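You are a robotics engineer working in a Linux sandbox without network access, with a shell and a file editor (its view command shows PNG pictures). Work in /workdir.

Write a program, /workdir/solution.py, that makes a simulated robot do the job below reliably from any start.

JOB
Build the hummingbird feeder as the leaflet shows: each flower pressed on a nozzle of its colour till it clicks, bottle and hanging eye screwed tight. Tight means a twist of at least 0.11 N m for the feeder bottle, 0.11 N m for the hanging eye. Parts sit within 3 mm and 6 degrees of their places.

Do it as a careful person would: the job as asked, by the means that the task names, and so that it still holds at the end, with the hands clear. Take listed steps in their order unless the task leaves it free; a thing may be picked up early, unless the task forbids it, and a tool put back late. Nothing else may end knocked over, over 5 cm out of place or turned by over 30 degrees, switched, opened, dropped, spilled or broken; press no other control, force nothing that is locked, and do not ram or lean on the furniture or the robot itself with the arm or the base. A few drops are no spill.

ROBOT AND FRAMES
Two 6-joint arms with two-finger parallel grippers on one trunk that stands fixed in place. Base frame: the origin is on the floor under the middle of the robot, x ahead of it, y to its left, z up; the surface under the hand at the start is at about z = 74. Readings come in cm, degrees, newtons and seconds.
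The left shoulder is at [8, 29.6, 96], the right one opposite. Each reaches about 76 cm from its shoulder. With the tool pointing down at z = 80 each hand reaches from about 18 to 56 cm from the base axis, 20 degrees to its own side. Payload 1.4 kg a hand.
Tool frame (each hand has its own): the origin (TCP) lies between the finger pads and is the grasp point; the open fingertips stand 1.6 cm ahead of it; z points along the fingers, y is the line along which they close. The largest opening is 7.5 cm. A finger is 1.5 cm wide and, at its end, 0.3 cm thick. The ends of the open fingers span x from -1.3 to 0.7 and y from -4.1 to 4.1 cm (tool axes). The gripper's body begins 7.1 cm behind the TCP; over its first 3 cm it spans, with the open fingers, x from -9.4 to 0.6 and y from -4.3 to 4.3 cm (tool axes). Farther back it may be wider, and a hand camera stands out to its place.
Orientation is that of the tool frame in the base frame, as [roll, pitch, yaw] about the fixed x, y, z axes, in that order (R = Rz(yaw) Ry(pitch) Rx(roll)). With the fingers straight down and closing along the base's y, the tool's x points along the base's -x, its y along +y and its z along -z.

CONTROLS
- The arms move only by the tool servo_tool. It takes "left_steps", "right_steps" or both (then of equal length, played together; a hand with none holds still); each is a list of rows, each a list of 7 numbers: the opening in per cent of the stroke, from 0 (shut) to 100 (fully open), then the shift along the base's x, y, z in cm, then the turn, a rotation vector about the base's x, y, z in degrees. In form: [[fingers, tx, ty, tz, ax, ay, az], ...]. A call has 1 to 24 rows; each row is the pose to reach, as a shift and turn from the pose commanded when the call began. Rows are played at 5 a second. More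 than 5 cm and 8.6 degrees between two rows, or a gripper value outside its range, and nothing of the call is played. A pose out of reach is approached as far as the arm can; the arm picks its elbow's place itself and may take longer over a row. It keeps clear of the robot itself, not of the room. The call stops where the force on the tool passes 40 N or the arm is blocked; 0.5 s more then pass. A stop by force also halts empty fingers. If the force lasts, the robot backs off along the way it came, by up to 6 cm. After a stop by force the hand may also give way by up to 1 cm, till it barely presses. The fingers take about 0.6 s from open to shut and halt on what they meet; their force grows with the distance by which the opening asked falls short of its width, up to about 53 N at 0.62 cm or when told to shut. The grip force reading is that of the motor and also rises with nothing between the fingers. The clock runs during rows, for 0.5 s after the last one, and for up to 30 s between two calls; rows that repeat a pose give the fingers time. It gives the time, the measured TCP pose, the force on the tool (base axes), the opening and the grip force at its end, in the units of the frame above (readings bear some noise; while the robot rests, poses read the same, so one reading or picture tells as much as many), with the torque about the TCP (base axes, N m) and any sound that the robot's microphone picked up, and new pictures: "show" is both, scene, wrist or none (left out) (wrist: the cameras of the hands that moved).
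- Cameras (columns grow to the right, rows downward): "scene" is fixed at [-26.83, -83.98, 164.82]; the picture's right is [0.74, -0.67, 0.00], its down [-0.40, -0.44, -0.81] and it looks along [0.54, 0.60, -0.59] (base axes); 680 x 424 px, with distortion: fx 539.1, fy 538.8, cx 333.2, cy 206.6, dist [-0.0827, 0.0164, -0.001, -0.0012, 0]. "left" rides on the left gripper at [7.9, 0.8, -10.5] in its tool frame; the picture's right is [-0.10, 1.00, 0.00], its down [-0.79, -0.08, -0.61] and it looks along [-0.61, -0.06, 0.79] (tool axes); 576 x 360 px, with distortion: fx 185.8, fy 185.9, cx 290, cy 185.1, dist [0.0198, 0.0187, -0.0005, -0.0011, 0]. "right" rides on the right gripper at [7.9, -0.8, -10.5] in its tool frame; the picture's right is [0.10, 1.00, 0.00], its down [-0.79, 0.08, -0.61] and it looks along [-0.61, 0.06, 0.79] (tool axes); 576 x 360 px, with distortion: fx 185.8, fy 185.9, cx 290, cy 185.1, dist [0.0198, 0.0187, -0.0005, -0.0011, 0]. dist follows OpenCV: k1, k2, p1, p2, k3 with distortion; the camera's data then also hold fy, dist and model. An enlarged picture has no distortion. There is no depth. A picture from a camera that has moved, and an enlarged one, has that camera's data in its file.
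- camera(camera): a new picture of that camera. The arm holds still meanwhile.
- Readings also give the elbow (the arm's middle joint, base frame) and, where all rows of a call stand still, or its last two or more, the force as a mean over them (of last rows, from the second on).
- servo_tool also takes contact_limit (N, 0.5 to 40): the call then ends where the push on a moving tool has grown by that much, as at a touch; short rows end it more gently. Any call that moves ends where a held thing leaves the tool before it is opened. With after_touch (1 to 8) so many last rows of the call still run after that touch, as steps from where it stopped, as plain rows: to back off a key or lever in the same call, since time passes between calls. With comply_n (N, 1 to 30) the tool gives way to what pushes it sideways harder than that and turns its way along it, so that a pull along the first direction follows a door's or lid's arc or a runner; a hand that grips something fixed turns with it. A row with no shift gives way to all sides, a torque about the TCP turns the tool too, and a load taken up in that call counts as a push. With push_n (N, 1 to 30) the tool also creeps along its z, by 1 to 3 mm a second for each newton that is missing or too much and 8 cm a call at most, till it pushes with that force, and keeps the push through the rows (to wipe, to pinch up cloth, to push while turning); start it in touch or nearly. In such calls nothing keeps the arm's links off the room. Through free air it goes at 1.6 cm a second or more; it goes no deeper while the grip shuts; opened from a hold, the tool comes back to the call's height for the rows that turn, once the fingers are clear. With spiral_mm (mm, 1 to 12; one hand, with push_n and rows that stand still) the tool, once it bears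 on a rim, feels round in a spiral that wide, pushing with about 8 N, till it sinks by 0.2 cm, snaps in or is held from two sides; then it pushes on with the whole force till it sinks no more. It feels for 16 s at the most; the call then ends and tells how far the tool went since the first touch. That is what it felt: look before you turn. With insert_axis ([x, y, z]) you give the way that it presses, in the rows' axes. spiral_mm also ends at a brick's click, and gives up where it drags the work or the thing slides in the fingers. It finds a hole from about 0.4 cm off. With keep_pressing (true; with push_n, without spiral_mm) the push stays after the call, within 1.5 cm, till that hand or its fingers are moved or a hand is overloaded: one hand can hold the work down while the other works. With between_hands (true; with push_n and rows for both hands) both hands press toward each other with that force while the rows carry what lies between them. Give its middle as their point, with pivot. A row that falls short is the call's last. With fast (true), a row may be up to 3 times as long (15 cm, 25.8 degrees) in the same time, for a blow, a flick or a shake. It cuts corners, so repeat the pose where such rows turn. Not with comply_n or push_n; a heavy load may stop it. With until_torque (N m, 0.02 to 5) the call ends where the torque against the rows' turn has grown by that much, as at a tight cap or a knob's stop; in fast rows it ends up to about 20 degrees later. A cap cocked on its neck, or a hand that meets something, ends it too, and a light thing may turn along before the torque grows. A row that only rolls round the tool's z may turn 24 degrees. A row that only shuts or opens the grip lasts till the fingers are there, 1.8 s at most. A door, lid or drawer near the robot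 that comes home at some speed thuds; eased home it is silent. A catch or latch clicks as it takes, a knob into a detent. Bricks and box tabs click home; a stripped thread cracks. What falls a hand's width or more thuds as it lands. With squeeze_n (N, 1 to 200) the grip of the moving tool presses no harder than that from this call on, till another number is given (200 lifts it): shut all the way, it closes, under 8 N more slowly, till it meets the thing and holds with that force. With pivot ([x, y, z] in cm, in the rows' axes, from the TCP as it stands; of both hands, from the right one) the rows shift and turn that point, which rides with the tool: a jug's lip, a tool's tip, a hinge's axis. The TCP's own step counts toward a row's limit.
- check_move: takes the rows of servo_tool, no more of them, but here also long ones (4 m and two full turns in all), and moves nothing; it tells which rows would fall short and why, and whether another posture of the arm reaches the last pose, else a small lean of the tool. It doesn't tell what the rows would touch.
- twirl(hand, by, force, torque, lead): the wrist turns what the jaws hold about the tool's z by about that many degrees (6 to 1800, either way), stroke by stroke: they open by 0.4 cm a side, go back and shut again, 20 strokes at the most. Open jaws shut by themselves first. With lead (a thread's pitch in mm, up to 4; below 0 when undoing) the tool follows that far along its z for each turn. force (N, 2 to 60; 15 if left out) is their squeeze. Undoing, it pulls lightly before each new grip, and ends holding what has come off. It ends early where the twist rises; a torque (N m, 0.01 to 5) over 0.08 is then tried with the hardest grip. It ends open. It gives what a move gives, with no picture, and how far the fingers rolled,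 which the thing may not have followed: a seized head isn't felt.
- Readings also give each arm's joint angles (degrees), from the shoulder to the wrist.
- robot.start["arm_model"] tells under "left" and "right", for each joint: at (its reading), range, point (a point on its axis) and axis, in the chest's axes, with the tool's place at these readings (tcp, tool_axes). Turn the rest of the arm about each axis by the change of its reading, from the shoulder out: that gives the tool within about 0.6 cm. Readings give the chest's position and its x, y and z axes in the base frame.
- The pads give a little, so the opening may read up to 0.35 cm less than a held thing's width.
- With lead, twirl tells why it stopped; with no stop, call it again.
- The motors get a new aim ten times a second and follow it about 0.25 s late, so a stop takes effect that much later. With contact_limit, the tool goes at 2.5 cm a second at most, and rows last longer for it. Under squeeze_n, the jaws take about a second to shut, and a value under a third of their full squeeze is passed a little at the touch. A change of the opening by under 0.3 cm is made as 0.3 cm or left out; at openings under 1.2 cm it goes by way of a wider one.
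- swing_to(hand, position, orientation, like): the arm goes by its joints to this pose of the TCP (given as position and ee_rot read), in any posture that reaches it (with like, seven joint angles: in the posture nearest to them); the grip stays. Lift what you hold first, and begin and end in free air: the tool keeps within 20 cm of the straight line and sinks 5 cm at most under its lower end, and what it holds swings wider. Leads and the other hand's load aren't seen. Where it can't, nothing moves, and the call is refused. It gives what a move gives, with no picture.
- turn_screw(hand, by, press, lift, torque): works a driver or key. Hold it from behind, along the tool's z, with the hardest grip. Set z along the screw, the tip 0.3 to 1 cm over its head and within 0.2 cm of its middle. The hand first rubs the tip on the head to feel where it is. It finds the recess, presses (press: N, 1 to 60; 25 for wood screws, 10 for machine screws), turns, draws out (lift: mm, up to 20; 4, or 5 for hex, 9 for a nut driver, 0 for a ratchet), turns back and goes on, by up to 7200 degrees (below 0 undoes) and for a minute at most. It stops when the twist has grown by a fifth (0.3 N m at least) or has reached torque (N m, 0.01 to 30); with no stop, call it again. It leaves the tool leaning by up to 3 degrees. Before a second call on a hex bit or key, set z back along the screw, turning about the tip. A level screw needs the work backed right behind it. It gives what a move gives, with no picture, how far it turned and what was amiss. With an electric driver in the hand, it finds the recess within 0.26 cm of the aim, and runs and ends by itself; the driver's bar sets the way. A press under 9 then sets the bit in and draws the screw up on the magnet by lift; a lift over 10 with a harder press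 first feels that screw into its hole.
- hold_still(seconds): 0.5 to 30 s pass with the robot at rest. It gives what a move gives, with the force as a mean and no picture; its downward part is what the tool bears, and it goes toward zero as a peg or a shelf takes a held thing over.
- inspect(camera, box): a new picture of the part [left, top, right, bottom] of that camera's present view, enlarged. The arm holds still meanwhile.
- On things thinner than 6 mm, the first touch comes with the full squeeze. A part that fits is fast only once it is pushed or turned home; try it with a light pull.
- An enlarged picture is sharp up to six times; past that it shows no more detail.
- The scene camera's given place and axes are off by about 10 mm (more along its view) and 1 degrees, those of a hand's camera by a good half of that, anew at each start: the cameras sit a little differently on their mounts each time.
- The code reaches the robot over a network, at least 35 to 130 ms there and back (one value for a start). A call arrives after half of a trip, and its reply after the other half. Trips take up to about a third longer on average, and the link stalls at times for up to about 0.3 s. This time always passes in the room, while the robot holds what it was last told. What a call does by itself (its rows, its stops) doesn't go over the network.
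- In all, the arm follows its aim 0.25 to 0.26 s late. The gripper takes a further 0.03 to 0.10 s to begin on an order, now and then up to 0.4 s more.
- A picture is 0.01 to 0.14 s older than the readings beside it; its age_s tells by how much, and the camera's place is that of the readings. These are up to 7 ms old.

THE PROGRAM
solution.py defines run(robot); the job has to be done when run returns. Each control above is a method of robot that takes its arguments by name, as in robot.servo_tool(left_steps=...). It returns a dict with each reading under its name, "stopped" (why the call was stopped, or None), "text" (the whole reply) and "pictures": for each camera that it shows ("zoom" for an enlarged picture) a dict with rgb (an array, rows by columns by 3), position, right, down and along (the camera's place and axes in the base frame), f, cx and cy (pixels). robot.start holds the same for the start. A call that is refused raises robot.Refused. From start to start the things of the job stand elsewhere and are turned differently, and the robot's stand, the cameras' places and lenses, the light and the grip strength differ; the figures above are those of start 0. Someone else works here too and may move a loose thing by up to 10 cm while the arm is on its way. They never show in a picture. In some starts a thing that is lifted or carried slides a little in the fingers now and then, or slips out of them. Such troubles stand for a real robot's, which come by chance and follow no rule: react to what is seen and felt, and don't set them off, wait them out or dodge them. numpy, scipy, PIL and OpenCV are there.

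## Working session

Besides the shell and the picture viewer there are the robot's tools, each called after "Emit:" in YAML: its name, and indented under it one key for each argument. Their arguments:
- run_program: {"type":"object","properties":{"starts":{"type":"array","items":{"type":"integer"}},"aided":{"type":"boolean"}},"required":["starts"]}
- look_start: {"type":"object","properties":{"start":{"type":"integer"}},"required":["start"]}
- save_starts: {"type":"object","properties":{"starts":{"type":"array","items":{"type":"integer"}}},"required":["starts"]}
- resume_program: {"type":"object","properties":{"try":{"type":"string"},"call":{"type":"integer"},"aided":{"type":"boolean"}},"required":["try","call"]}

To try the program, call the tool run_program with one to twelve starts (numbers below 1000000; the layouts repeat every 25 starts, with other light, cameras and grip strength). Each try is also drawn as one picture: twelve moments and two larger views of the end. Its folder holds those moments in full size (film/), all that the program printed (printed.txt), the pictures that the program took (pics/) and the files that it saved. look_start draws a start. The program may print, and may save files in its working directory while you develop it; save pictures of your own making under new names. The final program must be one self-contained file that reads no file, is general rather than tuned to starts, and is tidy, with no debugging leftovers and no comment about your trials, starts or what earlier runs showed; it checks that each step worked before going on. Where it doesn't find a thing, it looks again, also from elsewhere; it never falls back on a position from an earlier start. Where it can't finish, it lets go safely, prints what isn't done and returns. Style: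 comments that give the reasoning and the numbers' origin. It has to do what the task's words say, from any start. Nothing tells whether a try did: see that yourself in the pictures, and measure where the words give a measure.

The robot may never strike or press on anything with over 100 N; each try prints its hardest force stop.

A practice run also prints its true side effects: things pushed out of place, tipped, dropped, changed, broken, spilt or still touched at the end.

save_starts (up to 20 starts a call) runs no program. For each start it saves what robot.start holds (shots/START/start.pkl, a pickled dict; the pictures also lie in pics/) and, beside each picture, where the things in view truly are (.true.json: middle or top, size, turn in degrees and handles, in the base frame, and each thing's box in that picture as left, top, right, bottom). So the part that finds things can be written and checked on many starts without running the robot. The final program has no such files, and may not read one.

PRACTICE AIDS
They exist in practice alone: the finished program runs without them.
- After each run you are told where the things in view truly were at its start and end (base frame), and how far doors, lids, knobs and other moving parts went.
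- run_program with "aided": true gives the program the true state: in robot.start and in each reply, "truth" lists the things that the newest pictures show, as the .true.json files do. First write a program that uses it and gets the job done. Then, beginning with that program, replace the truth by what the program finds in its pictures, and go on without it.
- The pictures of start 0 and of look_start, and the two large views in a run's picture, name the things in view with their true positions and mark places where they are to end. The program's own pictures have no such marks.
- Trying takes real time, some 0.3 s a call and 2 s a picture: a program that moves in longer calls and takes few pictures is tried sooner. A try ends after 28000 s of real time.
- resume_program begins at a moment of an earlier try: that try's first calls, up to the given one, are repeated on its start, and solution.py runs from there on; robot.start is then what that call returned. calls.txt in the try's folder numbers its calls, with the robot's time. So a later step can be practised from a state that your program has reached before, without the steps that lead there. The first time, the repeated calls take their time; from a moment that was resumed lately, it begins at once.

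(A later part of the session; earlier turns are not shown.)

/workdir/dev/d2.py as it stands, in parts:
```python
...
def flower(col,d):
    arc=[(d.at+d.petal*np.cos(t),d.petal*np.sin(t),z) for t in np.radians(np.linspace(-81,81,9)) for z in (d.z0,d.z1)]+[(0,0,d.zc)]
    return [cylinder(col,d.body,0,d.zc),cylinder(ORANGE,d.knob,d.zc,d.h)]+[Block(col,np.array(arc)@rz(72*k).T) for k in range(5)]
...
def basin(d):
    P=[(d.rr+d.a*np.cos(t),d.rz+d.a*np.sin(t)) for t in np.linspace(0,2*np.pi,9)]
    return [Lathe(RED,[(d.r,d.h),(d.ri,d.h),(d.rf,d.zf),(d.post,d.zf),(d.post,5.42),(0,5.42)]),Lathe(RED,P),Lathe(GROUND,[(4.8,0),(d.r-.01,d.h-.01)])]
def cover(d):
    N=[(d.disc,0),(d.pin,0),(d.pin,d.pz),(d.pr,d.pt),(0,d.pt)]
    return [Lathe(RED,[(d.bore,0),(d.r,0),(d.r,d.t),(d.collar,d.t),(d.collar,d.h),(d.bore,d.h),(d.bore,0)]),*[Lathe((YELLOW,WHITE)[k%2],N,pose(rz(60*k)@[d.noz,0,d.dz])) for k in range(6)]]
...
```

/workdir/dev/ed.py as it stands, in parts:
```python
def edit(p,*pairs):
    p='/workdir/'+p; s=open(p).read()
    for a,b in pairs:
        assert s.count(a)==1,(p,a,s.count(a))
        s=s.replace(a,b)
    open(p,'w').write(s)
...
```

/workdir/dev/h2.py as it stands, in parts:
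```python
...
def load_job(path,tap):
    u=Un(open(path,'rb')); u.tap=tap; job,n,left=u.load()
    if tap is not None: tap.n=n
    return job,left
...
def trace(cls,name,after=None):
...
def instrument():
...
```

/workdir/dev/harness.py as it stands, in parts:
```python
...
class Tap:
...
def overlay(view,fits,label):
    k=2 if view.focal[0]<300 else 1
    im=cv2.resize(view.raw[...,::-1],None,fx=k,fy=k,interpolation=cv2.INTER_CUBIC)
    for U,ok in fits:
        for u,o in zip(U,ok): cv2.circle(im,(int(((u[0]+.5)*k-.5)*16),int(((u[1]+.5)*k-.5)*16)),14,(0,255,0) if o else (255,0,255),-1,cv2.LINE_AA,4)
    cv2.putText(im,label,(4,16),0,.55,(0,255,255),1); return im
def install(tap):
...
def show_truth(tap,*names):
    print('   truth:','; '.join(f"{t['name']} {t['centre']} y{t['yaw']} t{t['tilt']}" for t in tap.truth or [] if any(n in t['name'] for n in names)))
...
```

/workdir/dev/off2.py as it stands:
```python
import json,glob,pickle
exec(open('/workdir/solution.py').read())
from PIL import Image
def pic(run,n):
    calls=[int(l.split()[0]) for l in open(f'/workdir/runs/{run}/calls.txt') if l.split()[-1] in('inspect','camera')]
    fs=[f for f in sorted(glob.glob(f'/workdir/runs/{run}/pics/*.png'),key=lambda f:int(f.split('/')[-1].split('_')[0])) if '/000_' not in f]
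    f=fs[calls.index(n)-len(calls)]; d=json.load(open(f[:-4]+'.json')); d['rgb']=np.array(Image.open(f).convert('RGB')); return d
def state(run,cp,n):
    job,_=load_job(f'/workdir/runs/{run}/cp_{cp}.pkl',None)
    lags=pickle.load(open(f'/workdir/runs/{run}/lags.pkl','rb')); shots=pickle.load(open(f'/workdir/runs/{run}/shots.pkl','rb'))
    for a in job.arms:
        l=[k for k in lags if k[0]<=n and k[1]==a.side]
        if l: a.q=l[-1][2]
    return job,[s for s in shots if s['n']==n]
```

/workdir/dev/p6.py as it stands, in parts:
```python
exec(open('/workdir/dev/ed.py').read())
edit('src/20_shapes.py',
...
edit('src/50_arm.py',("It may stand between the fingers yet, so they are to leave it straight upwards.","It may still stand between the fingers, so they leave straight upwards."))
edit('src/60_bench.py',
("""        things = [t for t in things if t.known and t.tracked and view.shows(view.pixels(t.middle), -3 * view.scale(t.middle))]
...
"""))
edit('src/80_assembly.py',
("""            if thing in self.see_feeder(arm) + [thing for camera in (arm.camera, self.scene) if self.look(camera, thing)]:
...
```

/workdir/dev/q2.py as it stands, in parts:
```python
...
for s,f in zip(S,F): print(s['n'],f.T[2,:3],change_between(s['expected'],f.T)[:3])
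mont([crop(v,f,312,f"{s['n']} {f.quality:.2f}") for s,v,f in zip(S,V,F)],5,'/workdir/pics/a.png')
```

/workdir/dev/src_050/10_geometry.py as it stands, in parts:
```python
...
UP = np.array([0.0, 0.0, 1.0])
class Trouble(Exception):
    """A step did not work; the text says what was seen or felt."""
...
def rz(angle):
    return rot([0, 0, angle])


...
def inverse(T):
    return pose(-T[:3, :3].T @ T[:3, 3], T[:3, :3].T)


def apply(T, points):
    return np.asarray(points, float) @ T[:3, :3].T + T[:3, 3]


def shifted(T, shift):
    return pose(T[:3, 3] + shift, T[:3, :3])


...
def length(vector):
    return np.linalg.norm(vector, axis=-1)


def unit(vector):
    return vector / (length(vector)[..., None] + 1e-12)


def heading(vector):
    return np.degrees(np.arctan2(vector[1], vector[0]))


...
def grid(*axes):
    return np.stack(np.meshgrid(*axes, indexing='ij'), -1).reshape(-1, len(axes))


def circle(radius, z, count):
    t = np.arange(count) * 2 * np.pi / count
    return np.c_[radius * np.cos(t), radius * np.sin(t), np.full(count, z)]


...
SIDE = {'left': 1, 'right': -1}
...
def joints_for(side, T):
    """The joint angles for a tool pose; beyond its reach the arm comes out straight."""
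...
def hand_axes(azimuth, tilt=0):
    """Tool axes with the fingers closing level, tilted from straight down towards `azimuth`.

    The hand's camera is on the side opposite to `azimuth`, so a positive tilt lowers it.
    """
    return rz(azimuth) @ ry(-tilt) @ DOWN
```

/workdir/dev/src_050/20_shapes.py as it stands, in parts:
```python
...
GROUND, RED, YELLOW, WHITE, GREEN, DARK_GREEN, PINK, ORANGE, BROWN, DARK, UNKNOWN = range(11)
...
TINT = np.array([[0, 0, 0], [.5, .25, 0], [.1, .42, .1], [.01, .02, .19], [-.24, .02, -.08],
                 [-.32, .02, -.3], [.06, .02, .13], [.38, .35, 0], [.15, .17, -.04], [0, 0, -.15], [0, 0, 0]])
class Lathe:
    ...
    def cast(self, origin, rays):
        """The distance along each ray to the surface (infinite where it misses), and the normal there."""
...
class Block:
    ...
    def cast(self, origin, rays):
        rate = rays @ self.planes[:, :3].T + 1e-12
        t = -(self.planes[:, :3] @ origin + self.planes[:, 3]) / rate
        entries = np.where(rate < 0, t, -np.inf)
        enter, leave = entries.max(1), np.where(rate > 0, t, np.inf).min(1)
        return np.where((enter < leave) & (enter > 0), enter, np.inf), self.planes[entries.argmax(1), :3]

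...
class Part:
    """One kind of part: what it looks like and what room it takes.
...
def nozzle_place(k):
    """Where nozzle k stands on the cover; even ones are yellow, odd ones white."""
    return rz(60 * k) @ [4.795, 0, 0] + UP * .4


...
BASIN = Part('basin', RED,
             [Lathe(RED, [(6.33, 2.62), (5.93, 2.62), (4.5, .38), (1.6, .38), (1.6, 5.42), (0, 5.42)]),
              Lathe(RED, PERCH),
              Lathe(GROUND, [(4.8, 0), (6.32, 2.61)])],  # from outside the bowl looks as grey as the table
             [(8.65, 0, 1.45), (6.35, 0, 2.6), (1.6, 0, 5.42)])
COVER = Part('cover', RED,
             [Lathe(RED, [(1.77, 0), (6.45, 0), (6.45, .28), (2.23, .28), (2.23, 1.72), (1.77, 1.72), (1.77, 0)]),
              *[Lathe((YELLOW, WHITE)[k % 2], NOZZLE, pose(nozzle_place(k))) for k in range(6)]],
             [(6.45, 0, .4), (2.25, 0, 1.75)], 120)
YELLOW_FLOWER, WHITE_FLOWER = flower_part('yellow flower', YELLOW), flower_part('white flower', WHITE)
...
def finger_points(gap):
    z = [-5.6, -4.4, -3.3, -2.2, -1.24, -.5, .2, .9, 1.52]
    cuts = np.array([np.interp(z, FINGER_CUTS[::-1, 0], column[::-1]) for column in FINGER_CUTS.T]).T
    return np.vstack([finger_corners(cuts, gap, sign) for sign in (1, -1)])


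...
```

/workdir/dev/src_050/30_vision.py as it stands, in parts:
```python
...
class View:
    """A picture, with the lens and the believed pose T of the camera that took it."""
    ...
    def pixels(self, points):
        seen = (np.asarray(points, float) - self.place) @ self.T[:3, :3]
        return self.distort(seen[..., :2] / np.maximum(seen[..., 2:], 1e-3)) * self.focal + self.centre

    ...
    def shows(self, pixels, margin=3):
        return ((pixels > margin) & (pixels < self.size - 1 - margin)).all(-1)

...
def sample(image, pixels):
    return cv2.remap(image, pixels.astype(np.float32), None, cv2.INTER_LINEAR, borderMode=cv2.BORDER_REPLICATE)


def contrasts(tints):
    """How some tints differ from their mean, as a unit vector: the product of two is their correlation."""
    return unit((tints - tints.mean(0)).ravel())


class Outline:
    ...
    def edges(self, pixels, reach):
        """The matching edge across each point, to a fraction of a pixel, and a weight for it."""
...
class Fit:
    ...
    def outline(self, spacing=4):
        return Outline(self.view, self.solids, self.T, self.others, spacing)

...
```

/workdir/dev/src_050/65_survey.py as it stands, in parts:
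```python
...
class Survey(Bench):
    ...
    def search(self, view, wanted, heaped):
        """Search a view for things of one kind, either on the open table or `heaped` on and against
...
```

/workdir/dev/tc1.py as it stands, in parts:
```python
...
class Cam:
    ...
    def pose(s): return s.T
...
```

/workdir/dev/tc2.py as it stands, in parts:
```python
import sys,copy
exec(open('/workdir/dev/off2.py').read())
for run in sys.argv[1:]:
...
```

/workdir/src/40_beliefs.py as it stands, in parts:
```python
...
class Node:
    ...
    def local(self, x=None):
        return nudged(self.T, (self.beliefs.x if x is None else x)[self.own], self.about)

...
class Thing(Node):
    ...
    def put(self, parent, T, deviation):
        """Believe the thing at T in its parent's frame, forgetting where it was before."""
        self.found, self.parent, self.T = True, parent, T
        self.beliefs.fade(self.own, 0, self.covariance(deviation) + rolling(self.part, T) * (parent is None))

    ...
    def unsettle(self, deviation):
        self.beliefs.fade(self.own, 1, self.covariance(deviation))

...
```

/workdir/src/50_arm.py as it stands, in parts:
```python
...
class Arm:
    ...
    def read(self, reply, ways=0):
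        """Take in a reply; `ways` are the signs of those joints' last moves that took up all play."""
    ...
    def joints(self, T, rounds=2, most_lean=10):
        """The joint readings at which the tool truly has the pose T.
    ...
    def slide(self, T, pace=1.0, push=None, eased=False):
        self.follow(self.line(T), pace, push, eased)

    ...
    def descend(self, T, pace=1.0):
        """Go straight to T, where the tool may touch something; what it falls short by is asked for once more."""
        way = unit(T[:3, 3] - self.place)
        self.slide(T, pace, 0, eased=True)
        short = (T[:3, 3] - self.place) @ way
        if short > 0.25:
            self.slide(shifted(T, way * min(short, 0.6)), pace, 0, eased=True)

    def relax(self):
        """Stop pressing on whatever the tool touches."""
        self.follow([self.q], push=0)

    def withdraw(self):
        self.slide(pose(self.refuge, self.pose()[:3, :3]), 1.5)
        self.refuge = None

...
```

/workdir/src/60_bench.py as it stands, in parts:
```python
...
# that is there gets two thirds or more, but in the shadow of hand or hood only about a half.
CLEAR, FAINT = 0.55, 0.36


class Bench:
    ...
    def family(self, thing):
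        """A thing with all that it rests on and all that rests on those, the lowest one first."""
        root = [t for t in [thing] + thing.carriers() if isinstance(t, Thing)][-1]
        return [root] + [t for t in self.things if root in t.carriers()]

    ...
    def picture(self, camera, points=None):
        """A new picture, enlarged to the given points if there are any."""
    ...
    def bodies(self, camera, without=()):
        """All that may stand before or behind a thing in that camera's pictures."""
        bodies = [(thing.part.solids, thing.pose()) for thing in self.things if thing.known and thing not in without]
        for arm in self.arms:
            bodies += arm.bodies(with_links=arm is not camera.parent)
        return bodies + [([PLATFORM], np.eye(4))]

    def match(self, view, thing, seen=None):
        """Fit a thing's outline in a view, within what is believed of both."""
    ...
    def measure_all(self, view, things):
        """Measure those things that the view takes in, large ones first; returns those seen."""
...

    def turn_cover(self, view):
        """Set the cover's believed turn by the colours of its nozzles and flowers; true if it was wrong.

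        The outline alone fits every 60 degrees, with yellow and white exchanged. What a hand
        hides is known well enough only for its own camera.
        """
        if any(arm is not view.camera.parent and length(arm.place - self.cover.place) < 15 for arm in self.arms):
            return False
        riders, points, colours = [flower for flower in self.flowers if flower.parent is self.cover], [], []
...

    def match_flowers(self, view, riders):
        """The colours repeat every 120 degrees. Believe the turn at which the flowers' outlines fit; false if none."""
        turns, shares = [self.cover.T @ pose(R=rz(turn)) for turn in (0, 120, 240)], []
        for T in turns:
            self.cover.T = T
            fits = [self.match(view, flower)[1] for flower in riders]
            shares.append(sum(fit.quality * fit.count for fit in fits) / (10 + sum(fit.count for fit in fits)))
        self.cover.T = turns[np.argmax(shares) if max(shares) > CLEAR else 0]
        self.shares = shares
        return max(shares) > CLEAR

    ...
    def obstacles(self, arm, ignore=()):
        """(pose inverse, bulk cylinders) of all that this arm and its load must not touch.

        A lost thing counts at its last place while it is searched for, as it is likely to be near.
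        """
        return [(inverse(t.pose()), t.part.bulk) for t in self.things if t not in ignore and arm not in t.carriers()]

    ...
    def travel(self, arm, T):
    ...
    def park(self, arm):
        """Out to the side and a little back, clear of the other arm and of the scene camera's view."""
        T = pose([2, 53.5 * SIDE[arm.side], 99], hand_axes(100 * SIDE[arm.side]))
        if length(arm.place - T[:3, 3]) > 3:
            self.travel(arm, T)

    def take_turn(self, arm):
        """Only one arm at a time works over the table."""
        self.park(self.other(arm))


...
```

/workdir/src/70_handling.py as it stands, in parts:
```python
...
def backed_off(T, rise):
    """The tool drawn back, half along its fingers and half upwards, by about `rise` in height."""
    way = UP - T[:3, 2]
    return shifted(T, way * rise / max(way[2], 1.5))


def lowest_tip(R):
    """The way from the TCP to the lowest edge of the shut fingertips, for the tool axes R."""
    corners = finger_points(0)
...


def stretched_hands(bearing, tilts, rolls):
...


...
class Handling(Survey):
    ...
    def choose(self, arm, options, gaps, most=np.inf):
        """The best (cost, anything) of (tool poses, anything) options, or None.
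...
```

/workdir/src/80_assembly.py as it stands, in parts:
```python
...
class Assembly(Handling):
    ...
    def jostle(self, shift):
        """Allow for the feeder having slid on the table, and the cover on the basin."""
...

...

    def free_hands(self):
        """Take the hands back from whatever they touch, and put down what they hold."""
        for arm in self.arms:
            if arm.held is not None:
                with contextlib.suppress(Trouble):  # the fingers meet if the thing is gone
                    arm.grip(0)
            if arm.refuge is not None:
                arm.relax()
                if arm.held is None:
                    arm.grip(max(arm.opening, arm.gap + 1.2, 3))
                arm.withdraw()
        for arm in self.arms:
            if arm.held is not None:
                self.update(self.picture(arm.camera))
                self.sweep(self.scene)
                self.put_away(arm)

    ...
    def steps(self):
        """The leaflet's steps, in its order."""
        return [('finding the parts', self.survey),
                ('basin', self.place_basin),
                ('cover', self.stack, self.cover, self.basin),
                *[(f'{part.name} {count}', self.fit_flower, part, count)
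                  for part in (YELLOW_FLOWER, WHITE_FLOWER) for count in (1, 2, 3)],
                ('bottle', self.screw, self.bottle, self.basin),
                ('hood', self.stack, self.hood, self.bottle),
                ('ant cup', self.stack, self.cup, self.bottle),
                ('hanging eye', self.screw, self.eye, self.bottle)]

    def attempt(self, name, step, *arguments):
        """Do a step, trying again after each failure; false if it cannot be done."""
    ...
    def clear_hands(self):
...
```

```bash
cd /workdir && python3 - <<'EOF'
exec(open('/workdir/dev/ed.py').read())
edit('src/60_bench.py',("        self.shares = shares\n",""))
EOF
dev/mk f1.py
cat > dev/fc1.py <<'EOF'
import sys,re
exec(open('/workdir/dev/off2.py').read())
DISC=Part('cover',RED,COVER.solids[:1],COVER.bulk)
ims=[]
for run in sys.argv[1:]:
    try: job,_=load_job(f'/workdir/runs/{run}/cp_hanging_eye.pkl',None)
    except Exception as e: print(run,'no cp'); continue
    n=int(open(f'/workdir/runs/{run}/calls.txt').read().split('\n')[-2].split()[0])
    for a in job.arms: a.q=joints_for(a.side,pose([2,53.5*SIDE[a.side],99],hand_axes(100*SIDE[a.side])))
    view=View(pic(run,n),job.scene); view.raw=pic(run,n)['rgb']
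    seen=job.measure_all(view,job.family(job.basin))
    job.cover.part=DISC
    for f in job.flowers: f.found=False
    job.cover.unsettle([0,0,.7,2,2,0])
    _,fit=job.match(view,job.cover)
    o=fit.outline(); U=view.pixels(apply(fit.T,o.local)); E,w=o.edges(U,2.)
    ims.append(cv2.resize(overlay(view,[(U,(length(E-U)<fit.tolerance*1.3)&(w>.3))],run),(400,250)))
    print(run,[t.name for t in seen],f'n{fit.count} q{fit.quality:.2f} s{fit.surprise:.1f}',fit.change,'rel',(inverse(job.basin.pose())@fit.T)[:3,3]-[0,0,2.62],np.sqrt(np.diag(fit.covariance))[:3])
while len(ims)%4: ims.append(ims[0]*0)
cv2.imwrite('/workdir/pics/a.png',np.vstack([np.hstack(ims[i:i+4]) for i in range(0,len(ims),4)]))
EOF
python3 dev/fc1.py $(ls runs | grep "^05[56]")
```

```text
055_start12 [] n169 q0.03 s1.2 [ 0.13  0.04  0.66 -0.02  0.36  0.01] rel [-0.18 -0.05  0.78] [0.11 0.29 0.34]
055_start14 ['basin', 'hood', 'bottle', 'ant cup', 'hanging eye'] n159 q0.63 s0.7 [-0.    0.18  0.15 -0.07 -0.13 -0.01] rel [-0.11  0.2   0.3 ] [0.03 0.19 0.3 ]
055_start15 no cp
055_start16 ['basin', 'hood', 'ant cup', 'hanging eye'] n123 q0.84 s1.2 [-0.13  0.21  0.67  0.06  0.2  -0.08] rel [-0.28 -0.    0.83] [0.08 0.11 0.44]
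055_start19 ['hood', 'ant cup', 'hanging eye'] n185 q0.20 s0.4 [-0.07  0.01 -0.01  0.02  0.03 -0.  ] rel [-0.1  -0.05  0.12] [0.13 0.39 0.47]
055_start22 ['basin'] n183 q0.25 s0.1 [ 0.01  0.01 -0.    0.06 -0.27  0.03] rel [0.02 0.16 0.11] [0.08 0.35 0.28]
056_start12 ['basin', 'hood', 'bottle', 'ant cup', 'hanging eye'] n189 q0.56 s0.9 [-0.04 -0.27  0.24  0.19 -0.11 -0.08] rel [-0.21  0.19  0.34] [0.06 0.23 0.22]
056_start15 ['basin', 'hood', 'bottle', 'ant cup', 'hanging eye'] n182 q0.55 s0.9 [ 0.01 -0.32  0.14  0.47  0.04 -0.01] rel [-0.11 -0.29  0.24] [0.02 0.28 0.21]
056_start38 ['basin', 'hood', 'bottle', 'ant cup', 'hanging eye'] n166 q0.39 s0.8 [ 0.12  0.08  0.08  0.67 -0.79 -0.02] rel [0.14 0.16 0.15] [0.15 0.37 0.31]
056_start42 ['basin', 'hood', 'bottle', 'ant cup', 'hanging eye'] n181 q0.52 s0.8 [ 0.02  0.21  0.31  0.05  0.2  -0.05] rel [0.1  0.29 0.48] [0.02 0.21 0.27]
056_start43 ['basin', 'hood', 'bottle', 'ant cup', 'hanging eye'] n164 q0.63 s1.0 [ 0.02 -0.21  0.55 -0.25 -0.14 -0.05] rel [-0.05 -0.33  0.65] [0.02 0.18 0.29]
056_start44 ['basin', 'hood', 'bottle', 'ant cup', 'hanging eye'] n170 q0.65 s1.0 [ 0.06  0.23  0.27 -0.04 -0.   -0.04] rel [-0.03  0.29  0.4 ] [0.02 0.18 0.29]
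056_start45 ['basin', 'hood', 'bottle', 'ant cup', 'hanging eye'] n166 q0.58 s1.0 [ 0.02 -0.23  0.44 -0.42  0.85  0.06] rel [-0.11 -0.28  0.56] [0.04 0.22 0.33]
056_start46 ['basin', 'hood', 'ant cup', 'hanging eye'] n183 q0.54 s0.9 [-0.12  0.18  0.17 -0.76 -0.52  0.  ] rel [-0.05  0.18  0.28] [0.05 0.3  0.23]
056_start47 ['basin', 'hood', 'bottle', 'ant cup', 'hanging eye'] n197 q0.57 s1.3 [ 0.13  0.33  0.35 -0.14  0.2  -0.06] rel [-0.42  0.08  0.45] [0.02 0.24 0.24]
056_start48 ['basin', 'hood', 'ant cup', 'hanging eye'] n76 q0.21 s0.4 [-0.03 -0.04  0.2  -0.15  0.23 -0.05] rel [-0.06  0.08  0.36] [0.22 0.29 0.35]
```

View /workdir/pics/a.png

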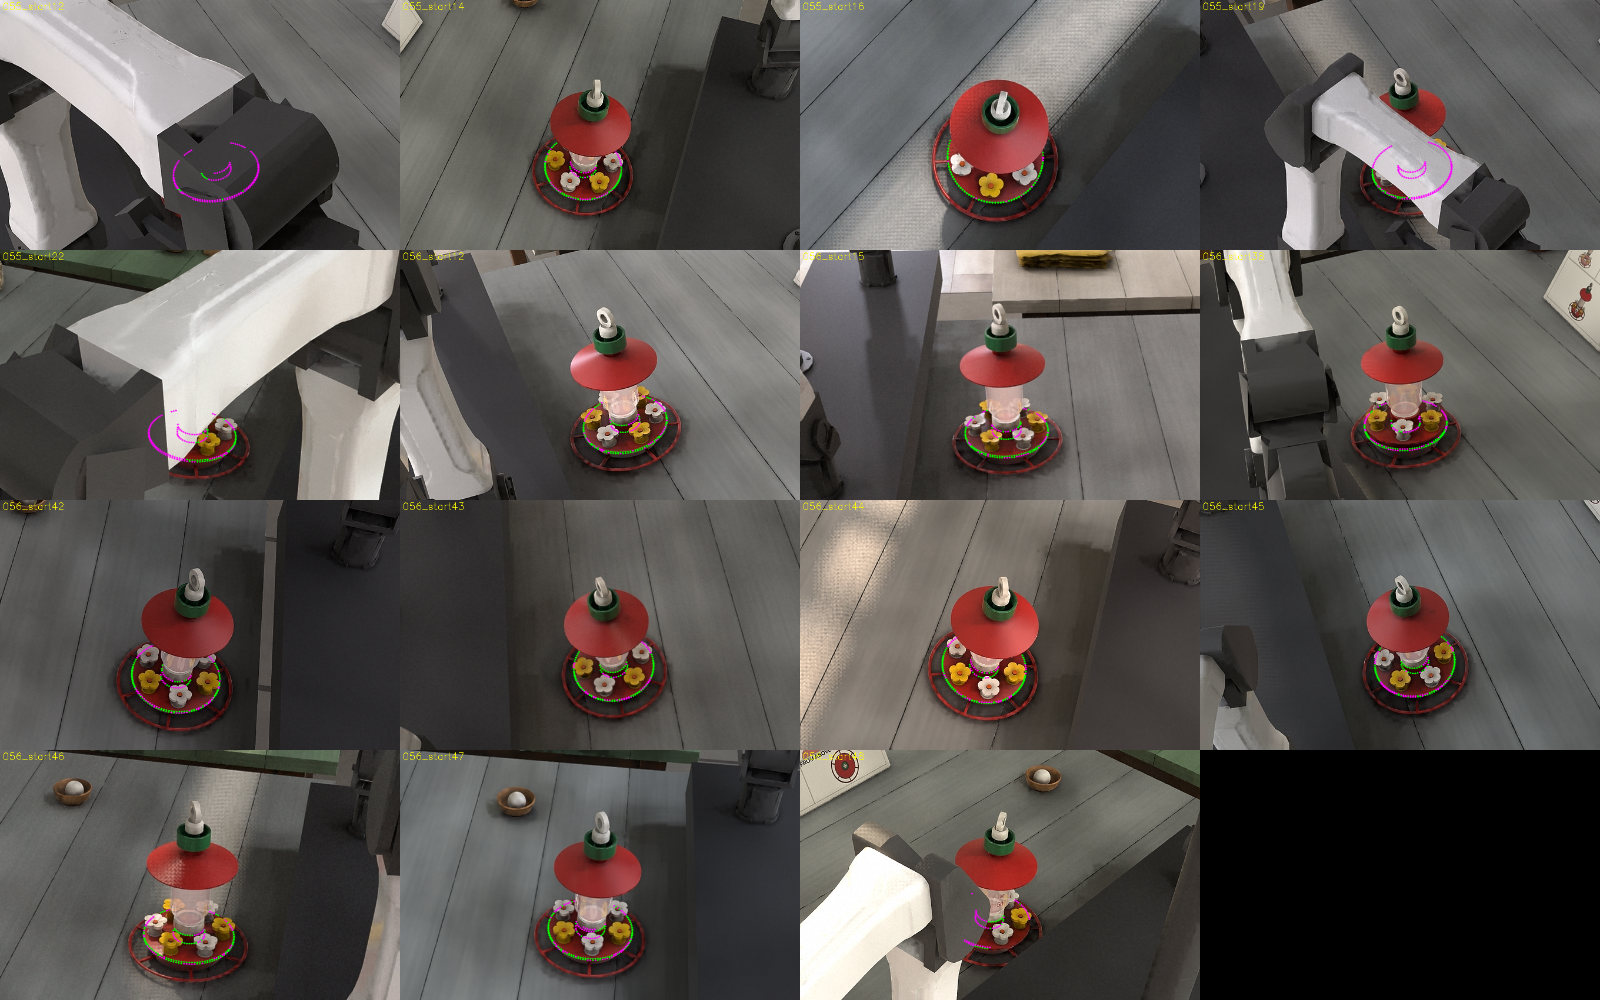

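```bash
cd /workdir && cat > dev/fc2.py <<'EOF'
import sys,re
exec(open('/workdir/dev/off2.py').read())
for run in sys.argv[1:]:
    try: job,_=load_job(f'/workdir/runs/{run}/cp_hanging_eye.pkl',None)
    except Exception as e: print(run,'no cp'); continue
    nn=int(open(f'/workdir/runs/{run}/calls.txt').read().split('\n')[-2].split()[0])
    n0=int(re.search(r'DONE hanging eye call (\d+)',open(f'/workdir/runs/{run}/log.txt').read()).group(1))
    for n,cam in ((n0-3,job.right.camera),(n0-2,job.scene),(nn,job.scene)):
        if n==nn:
            for a in job.arms: a.q=joints_for(a.side,pose([2,53.5*SIDE[a.side],99],hand_axes(100*SIDE[a.side])))
        view=View(pic(run,n),cam)
        seen=job.measure_all(view,job.family(job.basin)); view.T=cam.pose()
        res=[]
        for rise in (-.5,0,.5,1,1.5,2):
            points,colours=[],[]
            for k in range(6):
                place, colour = nozzle_place(k), (YELLOW, WHITE)[k % 2]
                points += [place + circle(radius, 2.0, 8) for radius in (0.8, 1.35)] + [place[None] @ rz(30).T]
                colours += [colour] * 16 + [RED]
            turns = np.arange(0, 120, 5)
            points = np.vstack([apply(job.cover.pose() @ pose(rise*UP,rz(turn)), np.vstack(points)) for turn in turns])
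            pixels=view.pixels(points)
            before = cast(job.bodies(cam,[job.cover,*job.flowers]), view.place, unit(points - view.place))[0]
            free = (view.shows(pixels) & (before > length(points - view.place))).reshape(len(turns), -1)
            seen_, expected = sample(view.tints, pixels.reshape(len(turns), -1, 2))[..., :2], TINT[colours, :2]
            fits = np.array([contrasts(tints[ok]) @ contrasts(expected[ok]) if ok.sum()>5 else 0 for tints, ok in zip(seen_, free)])
            res.append(fits.max())
        print(run,n,cam.name,'basin' if job.basin in seen else '-',f'free {free.mean():.2f}',np.round(res,2))
EOF
python3 dev/fc2.py $(ls runs | grep "^056") 055_start14 055_start16 2>&1 | grep -v Warn
```

```text
056_start12 770 right basin free 0.02 [0 0 0 0 0 0]
056_start12 771 scene basin free 0.76 [0.85 0.87 0.66 0.47 0.36 0.32]
056_start12 775 scene basin free 0.76 [0.84 0.87 0.68 0.5  0.4  0.33]
056_start15 745 right basin free 0.01 [0 0 0 0 0 0]
056_start15 746 scene basin free 0.79 [0.85 0.87 0.61 0.41 0.28 0.39]
056_start15 750 scene basin free 0.79 [0.85 0.88 0.63 0.45 0.28 0.39]
056_start38 679 right basin free 0.03 [0 0 0 0 0 0]
056_start38 680 scene basin free 0.79 [0.72 0.74 0.83 0.94 0.74 0.58]
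056_start38 685 scene basin free 0.79 [0.72 0.76 0.84 0.94 0.79 0.61]
056_start42 653 right basin free 0.02 [0 0 0 0 0 0]
056_start42 654 scene basin free 0.63 [0.92 0.9  0.79 0.61 0.49 0.36]
056_start42 658 scene basin free 0.63 [0.9  0.9  0.82 0.68 0.54 0.41]
056_start43 736 right basin free 0.03 [0. 0. 0. 0. 0. 0.]
056_start43 737 scene basin free 0.57 [0.89 0.94 0.88 0.65 0.54 0.46]
056_start43 741 scene basin free 0.57 [0.87 0.94 0.91 0.71 0.61 0.54]
056_start44 938 right basin free 0.04 [0.82 0.83 0.58 0.39 0.   0.  ]
056_start44 939 scene basin free 0.55 [0.91 0.9  0.76 0.58 0.45 0.33]
056_start44 943 scene basin free 0.55 [0.92 0.9  0.78 0.62 0.51 0.36]
056_start45 703 right basin free 0.03 [0. 0. 0. 0. 0. 0.]
056_start45 704 scene basin free 0.58 [0.87 0.89 0.77 0.62 0.55 0.39]
056_start45 708 scene basin free 0.58 [0.87 0.9  0.83 0.63 0.57 0.39]
056_start46 703 right basin free 0.01 [0 0 0 0 0 0]
056_start46 704 scene basin free 0.79 [0.86 0.9  0.73 0.51 0.43 0.46]
056_start46 708 scene basin free 0.79 [0.87 0.91 0.74 0.54 0.44 0.46]
056_start47 707 right basin free 0.03 [0.27 0.   0.   0.   0.   0.  ]
056_start47 708 scene basin free 0.74 [0.89 0.91 0.74 0.57 0.5  0.43]
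056_start47 712 scene basin free 0.74 [0.92 0.92 0.8  0.62 0.55 0.45]
056_start48 716 right basin free 0.02 [0 0 0 0 0 0]
056_start48 717 scene basin free 0.47 [0.51 0.61 0.41 0.49 0.58 0.63]
056_start48 721 scene basin free 0.50 [0.48 0.51 0.41 0.51 0.57 0.61]
055_start14 676 right basin free 0.03 [0 0 0 0 0 0]
055_start14 677 scene basin free 0.57 [0.89 0.9  0.76 0.61 0.47 0.36]
055_start14 681 scene basin free 0.57 [0.89 0.91 0.79 0.63 0.52 0.38]
055_start16 720 right basin free 0.02 [0 0 0 0 0 0]
055_start16 721 scene basin free 0.32 [0.91 0.95 0.96 0.89 0.81 0.76]
055_start16 726 scene basin free 0.32 [0.93 0.96 0.96 0.91 0.82 0.78]
```

```bash
cd /workdir && python3 - <<'EOF'
exec(open('/workdir/dev/ed.py').read())
s=open('src/60_bench.py').read()
a=s.index("    def turn_cover(self, view):"); b=s.index("    def match_flowers")
s=s[:a]+'''    def colour_fits(self, view, rise=0.0):
        """How well the colours of nozzles and flowers fit, for each of COVER_TURNS from the believed turn."""
        riders, points, colours = [flower for flower in self.flowers if flower.parent is self.cover], [], []
        for k in range(6):
            place, colour = nozzle_place(k) + rise * UP, (YELLOW, WHITE)[k % 2]
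            taken = any(length((flower.local()[:3, 3] - place)[:2]) < 2 for flower in riders)
            points += [place + circle(radius, 2.0 * taken, 8) for radius in (0.8, 1.35)] + [place[None] @ rz(30).T]
            colours += [colour] * 8 + [colour if taken else RED] * 8 + [RED]
        points = np.vstack([apply(self.cover.pose() @ pose(R=rz(turn)), np.vstack(points)) for turn in COVER_TURNS])
        view.T = view.camera.pose()
        pixels = view.pixels(points).reshape(len(COVER_TURNS), -1, 2)
        before = cast(self.bodies(view.camera, [self.cover, *riders]), view.place, unit(points - view.place))[0]
        free = view.shows(pixels) & (before > length(points - view.place)).reshape(len(COVER_TURNS), -1)
        if free.mean() < 0.45:
            return np.zeros(len(COVER_TURNS))
        seen, expected = sample(view.tints, pixels)[..., :2], TINT[colours, :2]
        return np.array([contrasts(tints[ok]) @ contrasts(expected[ok]) for tints, ok in zip(seen, free)])

    def turn_cover(self, view):
        """Set the cover's believed turn by the colours of its nozzles and flowers; true if it was wrong.

        The outline alone fits every 60 degrees, with yellow and white exchanged. What a hand
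        hides is known well enough only for its own camera.
        """
        if any(arm is not view.camera.parent and length(arm.place - self.cover.place) < 15 for arm in self.arms):
            return False
        fits, riders = self.colour_fits(view), [flower for flower in self.flowers if flower.parent is self.cover]
        wrong = fits.max() > max(0.6, fits.reshape(3, -1)[:, [-1, 0, 1]].max() + 0.12)
        if wrong:
            turned = self.cover.local() @ pose(R=rz(COVER_TURNS[fits.argmax()]))
            self.cover.put(self.basin, turned, [.08, .08, .05, .3, .3, 4])
        if wrong or (fits.max() > 0.6 and not self.nozzles_told):
            self.nozzles_told = not riders or self.match_flowers(view, riders)
        return wrong

'''+s[b:]
s=s.replace("CLEAR, FAINT = 0.55, 0.36\n","CLEAR, FAINT = 0.55, 0.36\nCOVER_TURNS = np.arange(0, 360, 5)\n")
open('src/60_bench.py','w').write(s)
edit('src/80_assembly.py',
("""    def free_hands(self):
""",'''    def risen_cover(self):
        """The cover's pose if its flowers are seen a cm too high, else None."""
        view = self.picture(self.scene, apply(self.basin.pose(), BASIN.skin))
        self.measure_all(view, self.family(self.basin))
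        seated, risen = self.colour_fits(view), self.colour_fits(view, 1)
        if risen.max() > max(0.8, seated.max() + 0.1):
            return self.cover.pose() @ pose(UP, rz(COVER_TURNS[risen.argmax()]))
        return None

    def press_flower(self, arm, cover):
        """Reach in under the hood, and bear down on a flower with the shut fingers."""
        tops = [apply(cover, nozzle_place(k) + YELLOW_FLOWER.height * UP) for k in range(6)]
        poses = [pose(top - lowest_tip(R), R) for top in tops
                 for R in stretched_hands(heading(self.basin.place - top), (40, 50, 60), (90, -90))]
        options = [([T, backed_off(T, 2.5), shifted(T, -UP)], T) for T in poses]
        choice = self.choose(arm, options, [(finger_points(0), self.obstacles(None, self.flowers))])
        if choice:
            self.take_turn(arm)
            arm.opening = 0
            self.travel(arm, backed_off(choice[1], 2.5))
            arm.refuge = arm.place
            arm.descend(shifted(choice[1], -UP), 0.4)
            arm.slide(arm.pose(), 0.5, 15)
            arm.relax()
            arm.withdraw()
            self.jostle(0.5)
            self.park(arm)

    def seat_cover(self):
        """A jolt of the feeder can throw the loose cover up, so that it sticks on the bottle's cap."""
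        for arm in self.arms:
            cover = self.risen_cover()
            if cover is None:
                return
            self.press_flower(arm, cover)
        if self.risen_cover() is not None:
            raise Trouble('the cover has risen from the basin')

    def free_hands(self):
'''),
("""                ('hanging eye', self.screw, self.eye, self.bottle)]""",
"""                ('hanging eye', self.screw, self.eye, self.bottle),
                ('cover still down', self.seat_cover)]"""))
EOF
cat > dev/r38.py <<'EOF'
def experiment(robot):
    tap=Tap(robot); install(tap); instrument()
    job,left=load_job('/workdir/runs/056_start38/cp_hanging_eye.pkl',tap)
    trace(Assembly,'risen_cover',lambda s,tap,r:(show_truth(tap,'cover','basin','flower'),r is not None))
    global TRIES
    TRIES=3
    print(job.attempt('cover still down',job.seat_cover))
    job.clear_hands()
    job.picture(job.scene,apply(job.basin.pose(),grid([-9,9],[-9,9],[0,25]))); show_truth(tap,'cover','basin','flower')
EOF
dev/mk r38.py
cat > dev/fc3.py <<'EOF'
import sys,re,time
exec(open('/workdir/dev/off2.py').read())
for run in sys.argv[1:]:
    job,_=load_job(f'/workdir/runs/{run}/cp_hanging_eye.pkl',None)
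    cover=job.cover.pose()@pose(UP)
    tops = [apply(cover, nozzle_place(k) + YELLOW_FLOWER.height * UP) for k in range(6)]
    poses = [pose(top - lowest_tip(R), R) for top in tops for R in stretched_hands(heading(job.basin.place - top), (40, 50, 60), (90, -90))]
    options = [([T, backed_off(T, 2.5), shifted(T, -UP)], T) for T in poses]
    for arm in job.arms:
        t=time.time()
        c = job.choose(arm, options, [(finger_points(0), job.obstacles(None, job.flowers))])
        print(run,arm.side,c and (round(c[0]),c[1][:3,3]-job.basin.place,c[1][:3,2],arm.joints(c[1]).round()),round(time.time()-t,1))
EOF
python3 dev/fc3.py 056_start38 056_start44 056_start12
```

```text
056_start38 left (34, array([0.35, 5.71, 7.45]), array([ 0.09, -0.64, -0.77]), array([-37.,  31., 118.,   2., -28.,  53.])) 0.1
056_start38 right (36, array([ 0.4 , -5.53,  7.46]), array([ 0.08,  0.64, -0.77]), array([  8.,  25., 126.,  21.,  39., -18.])) 0.1
056_start44 left (34, array([4.27, 3.7 , 7.51]), array([-0.33, -0.55, -0.77]), array([-36.,  51.,  77.,  44., -39.,   7.])) 0.1
056_start44 right (33, array([ 1.41, -5.37,  7.54]), array([-0.04,  0.64, -0.77]), array([ 12.,  26., 123.,  23.,  40.,  -9.])) 0.1
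056_start12 left (31, array([4.81, 3.08, 7.49]), array([-0.41, -0.5 , -0.77]), array([-38.,  55.,  70.,  52., -42.,  -1.])) 0.1
056_start12 right (33, array([ 5.3 , -2.16,  7.49]), array([-0.49,  0.42, -0.77]), array([24., 46., 87., 61., 35., 34.])) 0.1
```

Emit:
resume_program:
  try: "056_start38"
  call: 682
  aided: true

```text
start 38: the program ran to its end; ended at 1305 s after 60 calls; force stops 0; side effects: none; picture: runs/057_start38/film.png
truly, at the start (base frame, cm): feeder basin middle [44.9, -8.9, 76.7], turned -8.0 degrees; feeder cover middle [36.0, 17.2, 74.9], turned -67.0 degrees; rain hood middle [57.4, -30.5, 75.7], turned -12.0 degrees; ant cup middle [39.9, -45.0, 75.0], turned -122.0 degrees; yellow feeder flower middle [46.7, 30.3, 75.0], turned 168.0 degrees; white feeder flower middle [66.1, 22.3, 75.0], turned -131.0 degrees; yellow feeder flower middle [58.3, 18.7, 75.0], turned 16.0 degrees; white feeder flower middle [52.3, 15.0, 75.0], turned 173.0 degrees; yellow feeder flower middle [50.7, 20.4, 75.0], turned -26.0 degrees; white feeder flower middle [48.2, 43.0, 75.0], turned -179.0 degrees; feeder bottle middle [63.1, 2.1, 76.8], turned 69.0 degrees; hanging eye middle [43.0, -23.7, 74.9], turned -165.0 degrees
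truly, at the end (base frame, cm): feeder basin middle [30.9, -8.0, 76.7], turned -96.0 degrees; feeder cover middle [30.8, -8.2, 78.9], turned -175.0 degrees; rain hood middle [30.8, -8.0, 90.5], turned 83.0 degrees; ant cup middle [30.9, -7.9, 93.2], turned -6.0 degrees; yellow feeder flower middle [33.6, -12.2, 79.4], turned 84.0 degrees; white feeder flower middle [28.1, -4.1, 79.5], turned 58.0 degrees; yellow feeder flower middle [26.0, -8.6, 79.5], turned -126.0 degrees; white feeder flower middle [28.7, -12.6, 79.4], turned 25.0 degrees; yellow feeder flower middle [32.9, -3.7, 79.5], turned 160.0 degrees; white feeder flower middle [35.7, -7.8, 79.5], turned 25.0 degrees; feeder bottle middle [30.9, -7.9, 86.7], turned 162.0 degrees; hanging eye middle [30.9, -7.9, 96.2], turned 108.0 degrees
   truth: feeder basin [30.9, -8.0, 76.7] y-96.0 t0; feeder cover [30.8, -8.2, 78.9] y-175.0 t0; yellow feeder flower [33.6, -12.2, 79.4] y84.0 t0; white feeder flower [28.1, -4.1, 79.5] y58.0 t0; yellow feeder flower [26.0, -8.6, 79.5] y-126.0 t0; white feeder flower [28.7, -12.6, 79.4] y25.0 t0; yellow feeder flower [32.9, -3.7, 79.5] y160.0 t0; white feeder flower [35.7, -7.8, 79.5] y25.0 t0
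stat {'inspect': [10.0, 9.0], 'fit': [27.0, 1.0], 'route': [13.0, 1.0], 'servo_tool': [50.0, 344.0]} real 358
```

```bash
cd /workdir && grep -v "fit\[" runs/057_start38/log.txt | cut -c1-200 | head -90
```

```text
   truth: feeder basin [32.3, -8.9, 76.7] y-99.0 t0; feeder cover [32.2, -9.1, 78.9] y-178.0 t0; yellow feeder flower [34.8, -13.3, 79.4] y81.0 t0; white feeder flower [29.7, -4.9, 79.5] y55.0 t0; yel
  [683] risen_cover  (None, True)
   route [4.5 2.  2.  0. ] 0.5 (36, [[32, -11, 98], [35, -21, 98], [34, -30, 98], [31, -39, 98], [25, -46, 99], [18, -51, 99], [10, -53, 100], [2, -52, 99]])
   [685] r n37 at[  2.24 -53.38  99.06] off[ 0.2  -0.09 -0.13] F[0.7, -1.7, 0.6] T[-0.01, 0.04, -0.06] g4.79  
   route [4.5 2.  2.  0. ] 0.3 (38, [[4, 54, 99], [14, 57, 97], [24, 55, 94], [34, 50, 91], [42, 40, 88], [46, 27, 86], [45, 13, 85], [38, 0, 84]])
   [687] l n39 at[35.59 -2.69 84.  ] off[-0.25  0.53  0.36] F[-2.2, 2.2, 1.4] T[0.04, -0.02, -0.01] g0.0  
   [688] l n15 at[35.54 -3.67 81.52] off[ 0.4  -0.02  1.78] F[-1.9, 4.2, 5.5] T[0.07, -0.02, -0.01] g0.0  
   [689] l n6 at[35.54 -3.93 81.46] off[ 0.41 -0.13  2.3 ] F[-2.2, 3.2, 7.2] T[0.09, 0.02, -0.02] g0.0  
   [690] l n10 at[35.56 -3.81 81.17] off[ 0.   -2.87  4.86] F[-1.9, 0.4, 11.7] T[-0.14, 0.01, 0.0] g0.0  
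   [691] l n3 at[35.5  -4.01 81.5 ] off[-0.19 -0.47  0.86] F[-5.7, 2.1, 3.8] T[-0.06, -0.07, 0.01] g0.0  
   [692] l n5 at[35.58 -2.9  83.88] off[-0.36 -0.16 -0.98] F[-0.8, -0.1, -1.6] T[0.03, -0.04, 0.02] g0.0  
   [694] l n33 at[ 2.18 53.35 99.1 ] off[ 0.4   0.3  -0.12] F[-0.1, 3.3, 0.9] T[0.05, 0.01, 0.02] g0.0  
   truth: feeder basin [32.1, -9.4, 76.7] y-101.0 t0; feeder cover [32.1, -9.7, 78.9] y180.0 t0; yellow feeder flower [34.5, -13.9, 79.4] y79.0 t0; white feeder flower [29.6, -5.4, 79.5] y54.0 t0; yel
  [695] risen_cover  (None, True)
   [696] r n22 at[ 35.4  -14.57  83.96] off[ 0.06 -0.23  0.57] F[0.7, 0.1, 2.3] T[-0.05, 0.05, 0.01] g0.0  
   [697] r n14 at[ 35.58 -13.48  81.6 ] off[0.48 0.03 1.67] F[-0.9, -2.3, 6.5] T[-0.06, -0.06, 0.02] g0.0  
   [698] r n6 at[ 35.57 -13.17  81.56] off[0.5  0.2  2.22] F[0.6, -3.7, 9.3] T[-0.03, -0.04, 0.03] g0.0  
   [699] r n8 at[ 35.69 -13.24  81.35] off[-0.85  2.18  3.65] F[-1.3, 0.3, 12.6] T[0.17, -0.09, -0.01] g0.0  
   [700] r n3 at[ 35.61 -13.07  81.57] off[-0.28  0.34  0.68] F[-4.3, 0.2, 2.2] T[0.05, -0.02, 0.0] g0.0  
   [701] r n5 at[ 35.17 -14.33  83.75] off[-0.51  0.29 -0.81] F[-0.4, 0.8, -3.2] T[-0.02, -0.04, -0.01] g0.0  
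   [702] r n21 at[  2.22 -53.3   99.15] off[ 0.44  0.1  -0.4 ] F[0.4, -1.6, -1.6] T[-0.08, -0.02, 0.04] g0.0  
   truth: feeder basin [31.9, -8.7, 76.7] y-98.0 t0; feeder cover [31.9, -8.9, 78.9] y-177.0 t0; yellow feeder flower [34.5, -13.0, 79.4] y82.0 t0; white feeder flower [29.2, -4.8, 79.5] y57.0 t0; yel
  [703] risen_cover  (None, True)
cover still down: the cover has risen from the basin
  [703] recover 
   truth: feeder basin [31.9, -8.7, 76.7] y-98.0 t0; feeder cover [31.9, -8.9, 78.9] y-177.0 t0; yellow feeder flower [34.5, -13.0, 79.4] y82.0 t0; white feeder flower [29.2, -4.8, 79.5] y57.0 t0; yel
  [704] risen_cover  (None, True)
   [706] l n33 at[35.16 -2.4  84.08] off[-0.14  0.47  0.43] F[-2.2, 2.6, 0.2] T[0.05, -0.03, -0.02] g0.0  
   [707] l n15 at[35.02 -3.41 81.53] off[ 0.54 -0.08  1.79] F[-1.3, 2.9, 5.6] T[0.1, -0.03, -0.01] g0.0  
   [708] l n6 at[34.97 -3.6  81.48] off[ 0.52 -0.14  2.32] F[-2.8, 3.7, 6.4] T[0.05, 0.01, 0.0] g0.0  
   [709] l n9 at[35.01 -3.51 81.19] off[-0.19 -2.77  4.74] F[-4.6, 2.7, 11.0] T[-0.23, 0.05, 0.0] g0.0  
   [710] l n3 at[34.96 -3.65 81.6 ] off[-0.18 -0.42  0.94] F[-2.4, 1.5, 1.1] T[-0.03, -0.04, 0.02] g0.0  
   [711] l n5 at[35.17 -2.55 84.1 ] off[-0.33 -0.11 -0.82] F[-5.1, 2.0, -0.5] T[-0.05, -0.06, -0.01] g0.0  
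   [713] l n33 at[ 2.1  53.41 99.05] off[ 0.28  0.33 -0.16] F[0.7, 2.9, 1.4] T[0.04, -0.04, 0.03] g0.0  
   truth: feeder basin [31.7, -9.2, 76.7] y-99.0 t0; feeder cover [31.7, -9.4, 78.9] y-178.0 t0; yellow feeder flower [34.3, -13.6, 79.4] y81.0 t0; white feeder flower [29.1, -5.3, 79.5] y56.0 t0; yel
  [714] risen_cover  (None, True)
   [715] r n22 at[ 35.61 -14.42  83.97] off[-0.05 -0.53  0.38] F[-4.4, -0.7, 1.4] T[-0.09, 0.05, 0.02] g0.0  
   [716] r n15 at[ 35.16 -13.27  81.61] off[ 0.45 -0.14  1.73] F[1.9, -3.1, 7.2] T[-0.11, -0.04, 0.06] g0.0  
   [717] r n6 at[ 35.07 -12.88  81.58] off[0.46 0.09 2.29] F[2.4, -3.7, 8.6] T[0.04, -0.04, 0.05] g0.0  
   [718] r n8 at[ 35.21 -12.91  81.37] off[-1.52  2.03  3.72] F[-1.8, 0.8, 11.1] T[0.14, -0.01, -0.02] g0.0  
   [719] r n3 at[ 35.09 -12.76  81.64] off[-0.31  0.39  0.77] F[0.2, 0.2, 2.2] T[-0.01, 0.0, 0.01] g0.0  
   [720] r n5 at[ 35.41 -14.17  84.03] off[-0.57  0.33 -0.58] F[-3.8, 1.3, -1.8] T[0.01, -0.04, -0.04] g0.0  
   [721] r n22 at[  2.17 -53.23  98.67] off[ 0.37 -0.13 -0.52] F[1.0, 1.4, -2.5] T[-0.1, -0.04, 0.01] g0.0  
   truth: feeder basin [31.4, -8.3, 76.7] y-98.0 t0; feeder cover [31.3, -8.6, 78.9] y-177.0 t0; yellow feeder flower [34.0, -12.7, 79.4] y83.0 t0; white feeder flower [28.7, -4.5, 79.5] y57.0 t0; yel
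  [722] risen_cover  (None, True)
cover still down: the cover has risen from the basin
  [722] recover 
   truth: feeder basin [31.4, -8.3, 76.7] y-98.0 t0; feeder cover [31.3, -8.6, 78.9] y-177.0 t0; yellow feeder flower [34.0, -12.7, 79.4] y83.0 t0; white feeder flower [28.7, -4.5, 79.5] y57.0 t0; yel
  [723] risen_cover  (None, True)
   [725] l n33 at[34.93 -2.18 83.67] off[-0.02  0.39  0.15] F[-5.1, 2.8, 0.6] T[0.07, -0.03, -0.03] g0.0  
   [726] l n15 at[34.47 -2.95 81.56] off[0.42 0.09 1.77] F[-0.3, 0.9, 5.3] T[0.07, -0.03, -0.03] g0.0  
   [727] l n6 at[34.41 -3.07 81.52] off[0.44 0.12 2.31] F[0.6, 3.0, 7.5] T[0.02, -0.02, -0.03] g0.0  
   [728] l n9 at[34.52 -2.91 81.23] off[-0.72 -2.27  4.67] F[-2.4, 1.0, 12.0] T[-0.19, 0.11, 0.06] g0.0  
   [729] l n3 at[34.37 -2.95 81.55] off[-0.28 -0.28  0.74] F[-8.1, 3.7, 2.4] T[0.01, -0.01, 0.05] g0.0  
   [730] l n4 at[34.83 -2.24 83.61] off[-0.43 -0.01 -0.84] F[-1.1, 0.4, -1.1] T[0.02, -0.04, 0.04] g0.0  
   [732] l n33 at[ 1.97 53.36 99.22] off[0.18 0.29 0.06] F[-1.2, 3.1, 3.0] T[0.04, -0.02, 0.02] g0.0  
   truth: feeder basin [31.2, -8.7, 76.7] y-98.0 t0; feeder cover [31.2, -8.9, 78.9] y-177.0 t0; yellow feeder flower [33.8, -13.1, 79.4] y82.0 t0; white feeder flower [28.5, -4.8, 79.5] y57.0 t0; yel
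  [733] risen_cover  (None, True)
   [734] r n22 at[ 35.42 -13.42  83.89] off[ 0.15 -0.23  0.43] F[-3.4, -0.6, 2.8] T[-0.04, 0.03, -0.01] g0.0  
   [735] r n14 at[ 34.95 -12.61  81.62] off[ 0.4  -0.18  1.76] F[1.3, -2.9, 5.8] T[-0.01, -0.05, 0.05] g0.0  
   [736] r n6 at[ 34.84 -12.28  81.56] off[0.39 0.04 2.3 ] F[-2.5, -3.1, 7.2] T[0.06, -0.1, 0.0] g0.0  
   [737] r n8 at[ 34.94 -12.41  81.36] off[-1.25  2.03  3.67] F[-0.1, 1.3, 11.2] T[0.1, -0.04, -0.03] g0.0  
   [738] r n3 at[ 34.66 -12.37  81.6 ] off[-0.5   0.29 -0.07] F[3.9, 1.0, -0.2] T[0.04, 0.1, -0.03] g0.0  
   [739] r n4 at[ 34.98 -13.42  84.04] off[-0.79  0.07 -0.49] F[-1.2, 1.7, -1.6] T[-0.03, 0.0, -0.02] g0.0  
   [740] r n22 at[  2.15 -53.32  98.73] off[ 0.3  -0.13 -0.46] F[0.1, 1.1, -3.1] T[-0.08, -0.08, 0.07] g0.0  
   truth: feeder basin [30.9, -8.0, 76.7] y-96.0 t0; feeder cover [30.8, -8.2, 78.9] y-175.0 t0; yellow feeder flower [33.6, -12.2, 79.4] y84.0 t0; white feeder flower [28.1, -4.1, 79.5] y58.0 t0; yel
  [741] risen_cover  (None, True)
cover still down: the cover has risen from the basin
False
   truth: feeder basin [30.9, -8.0, 76.7] y-96.0 t0; feeder cover [30.8, -8.2, 78.9] y-175.0 t0; yellow feeder flower [33.6, -12.2, 79.4] y84.0 t0; white feeder flower [28.1, -4.1, 79.5] y58.0 t0; yel
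stat {'inspect': [10.0, 9.0], 'fit': [27.0, 1.0], 'route': [13.0, 1.0], 'servo_tool': [50.0, 344.0]} real 358
```

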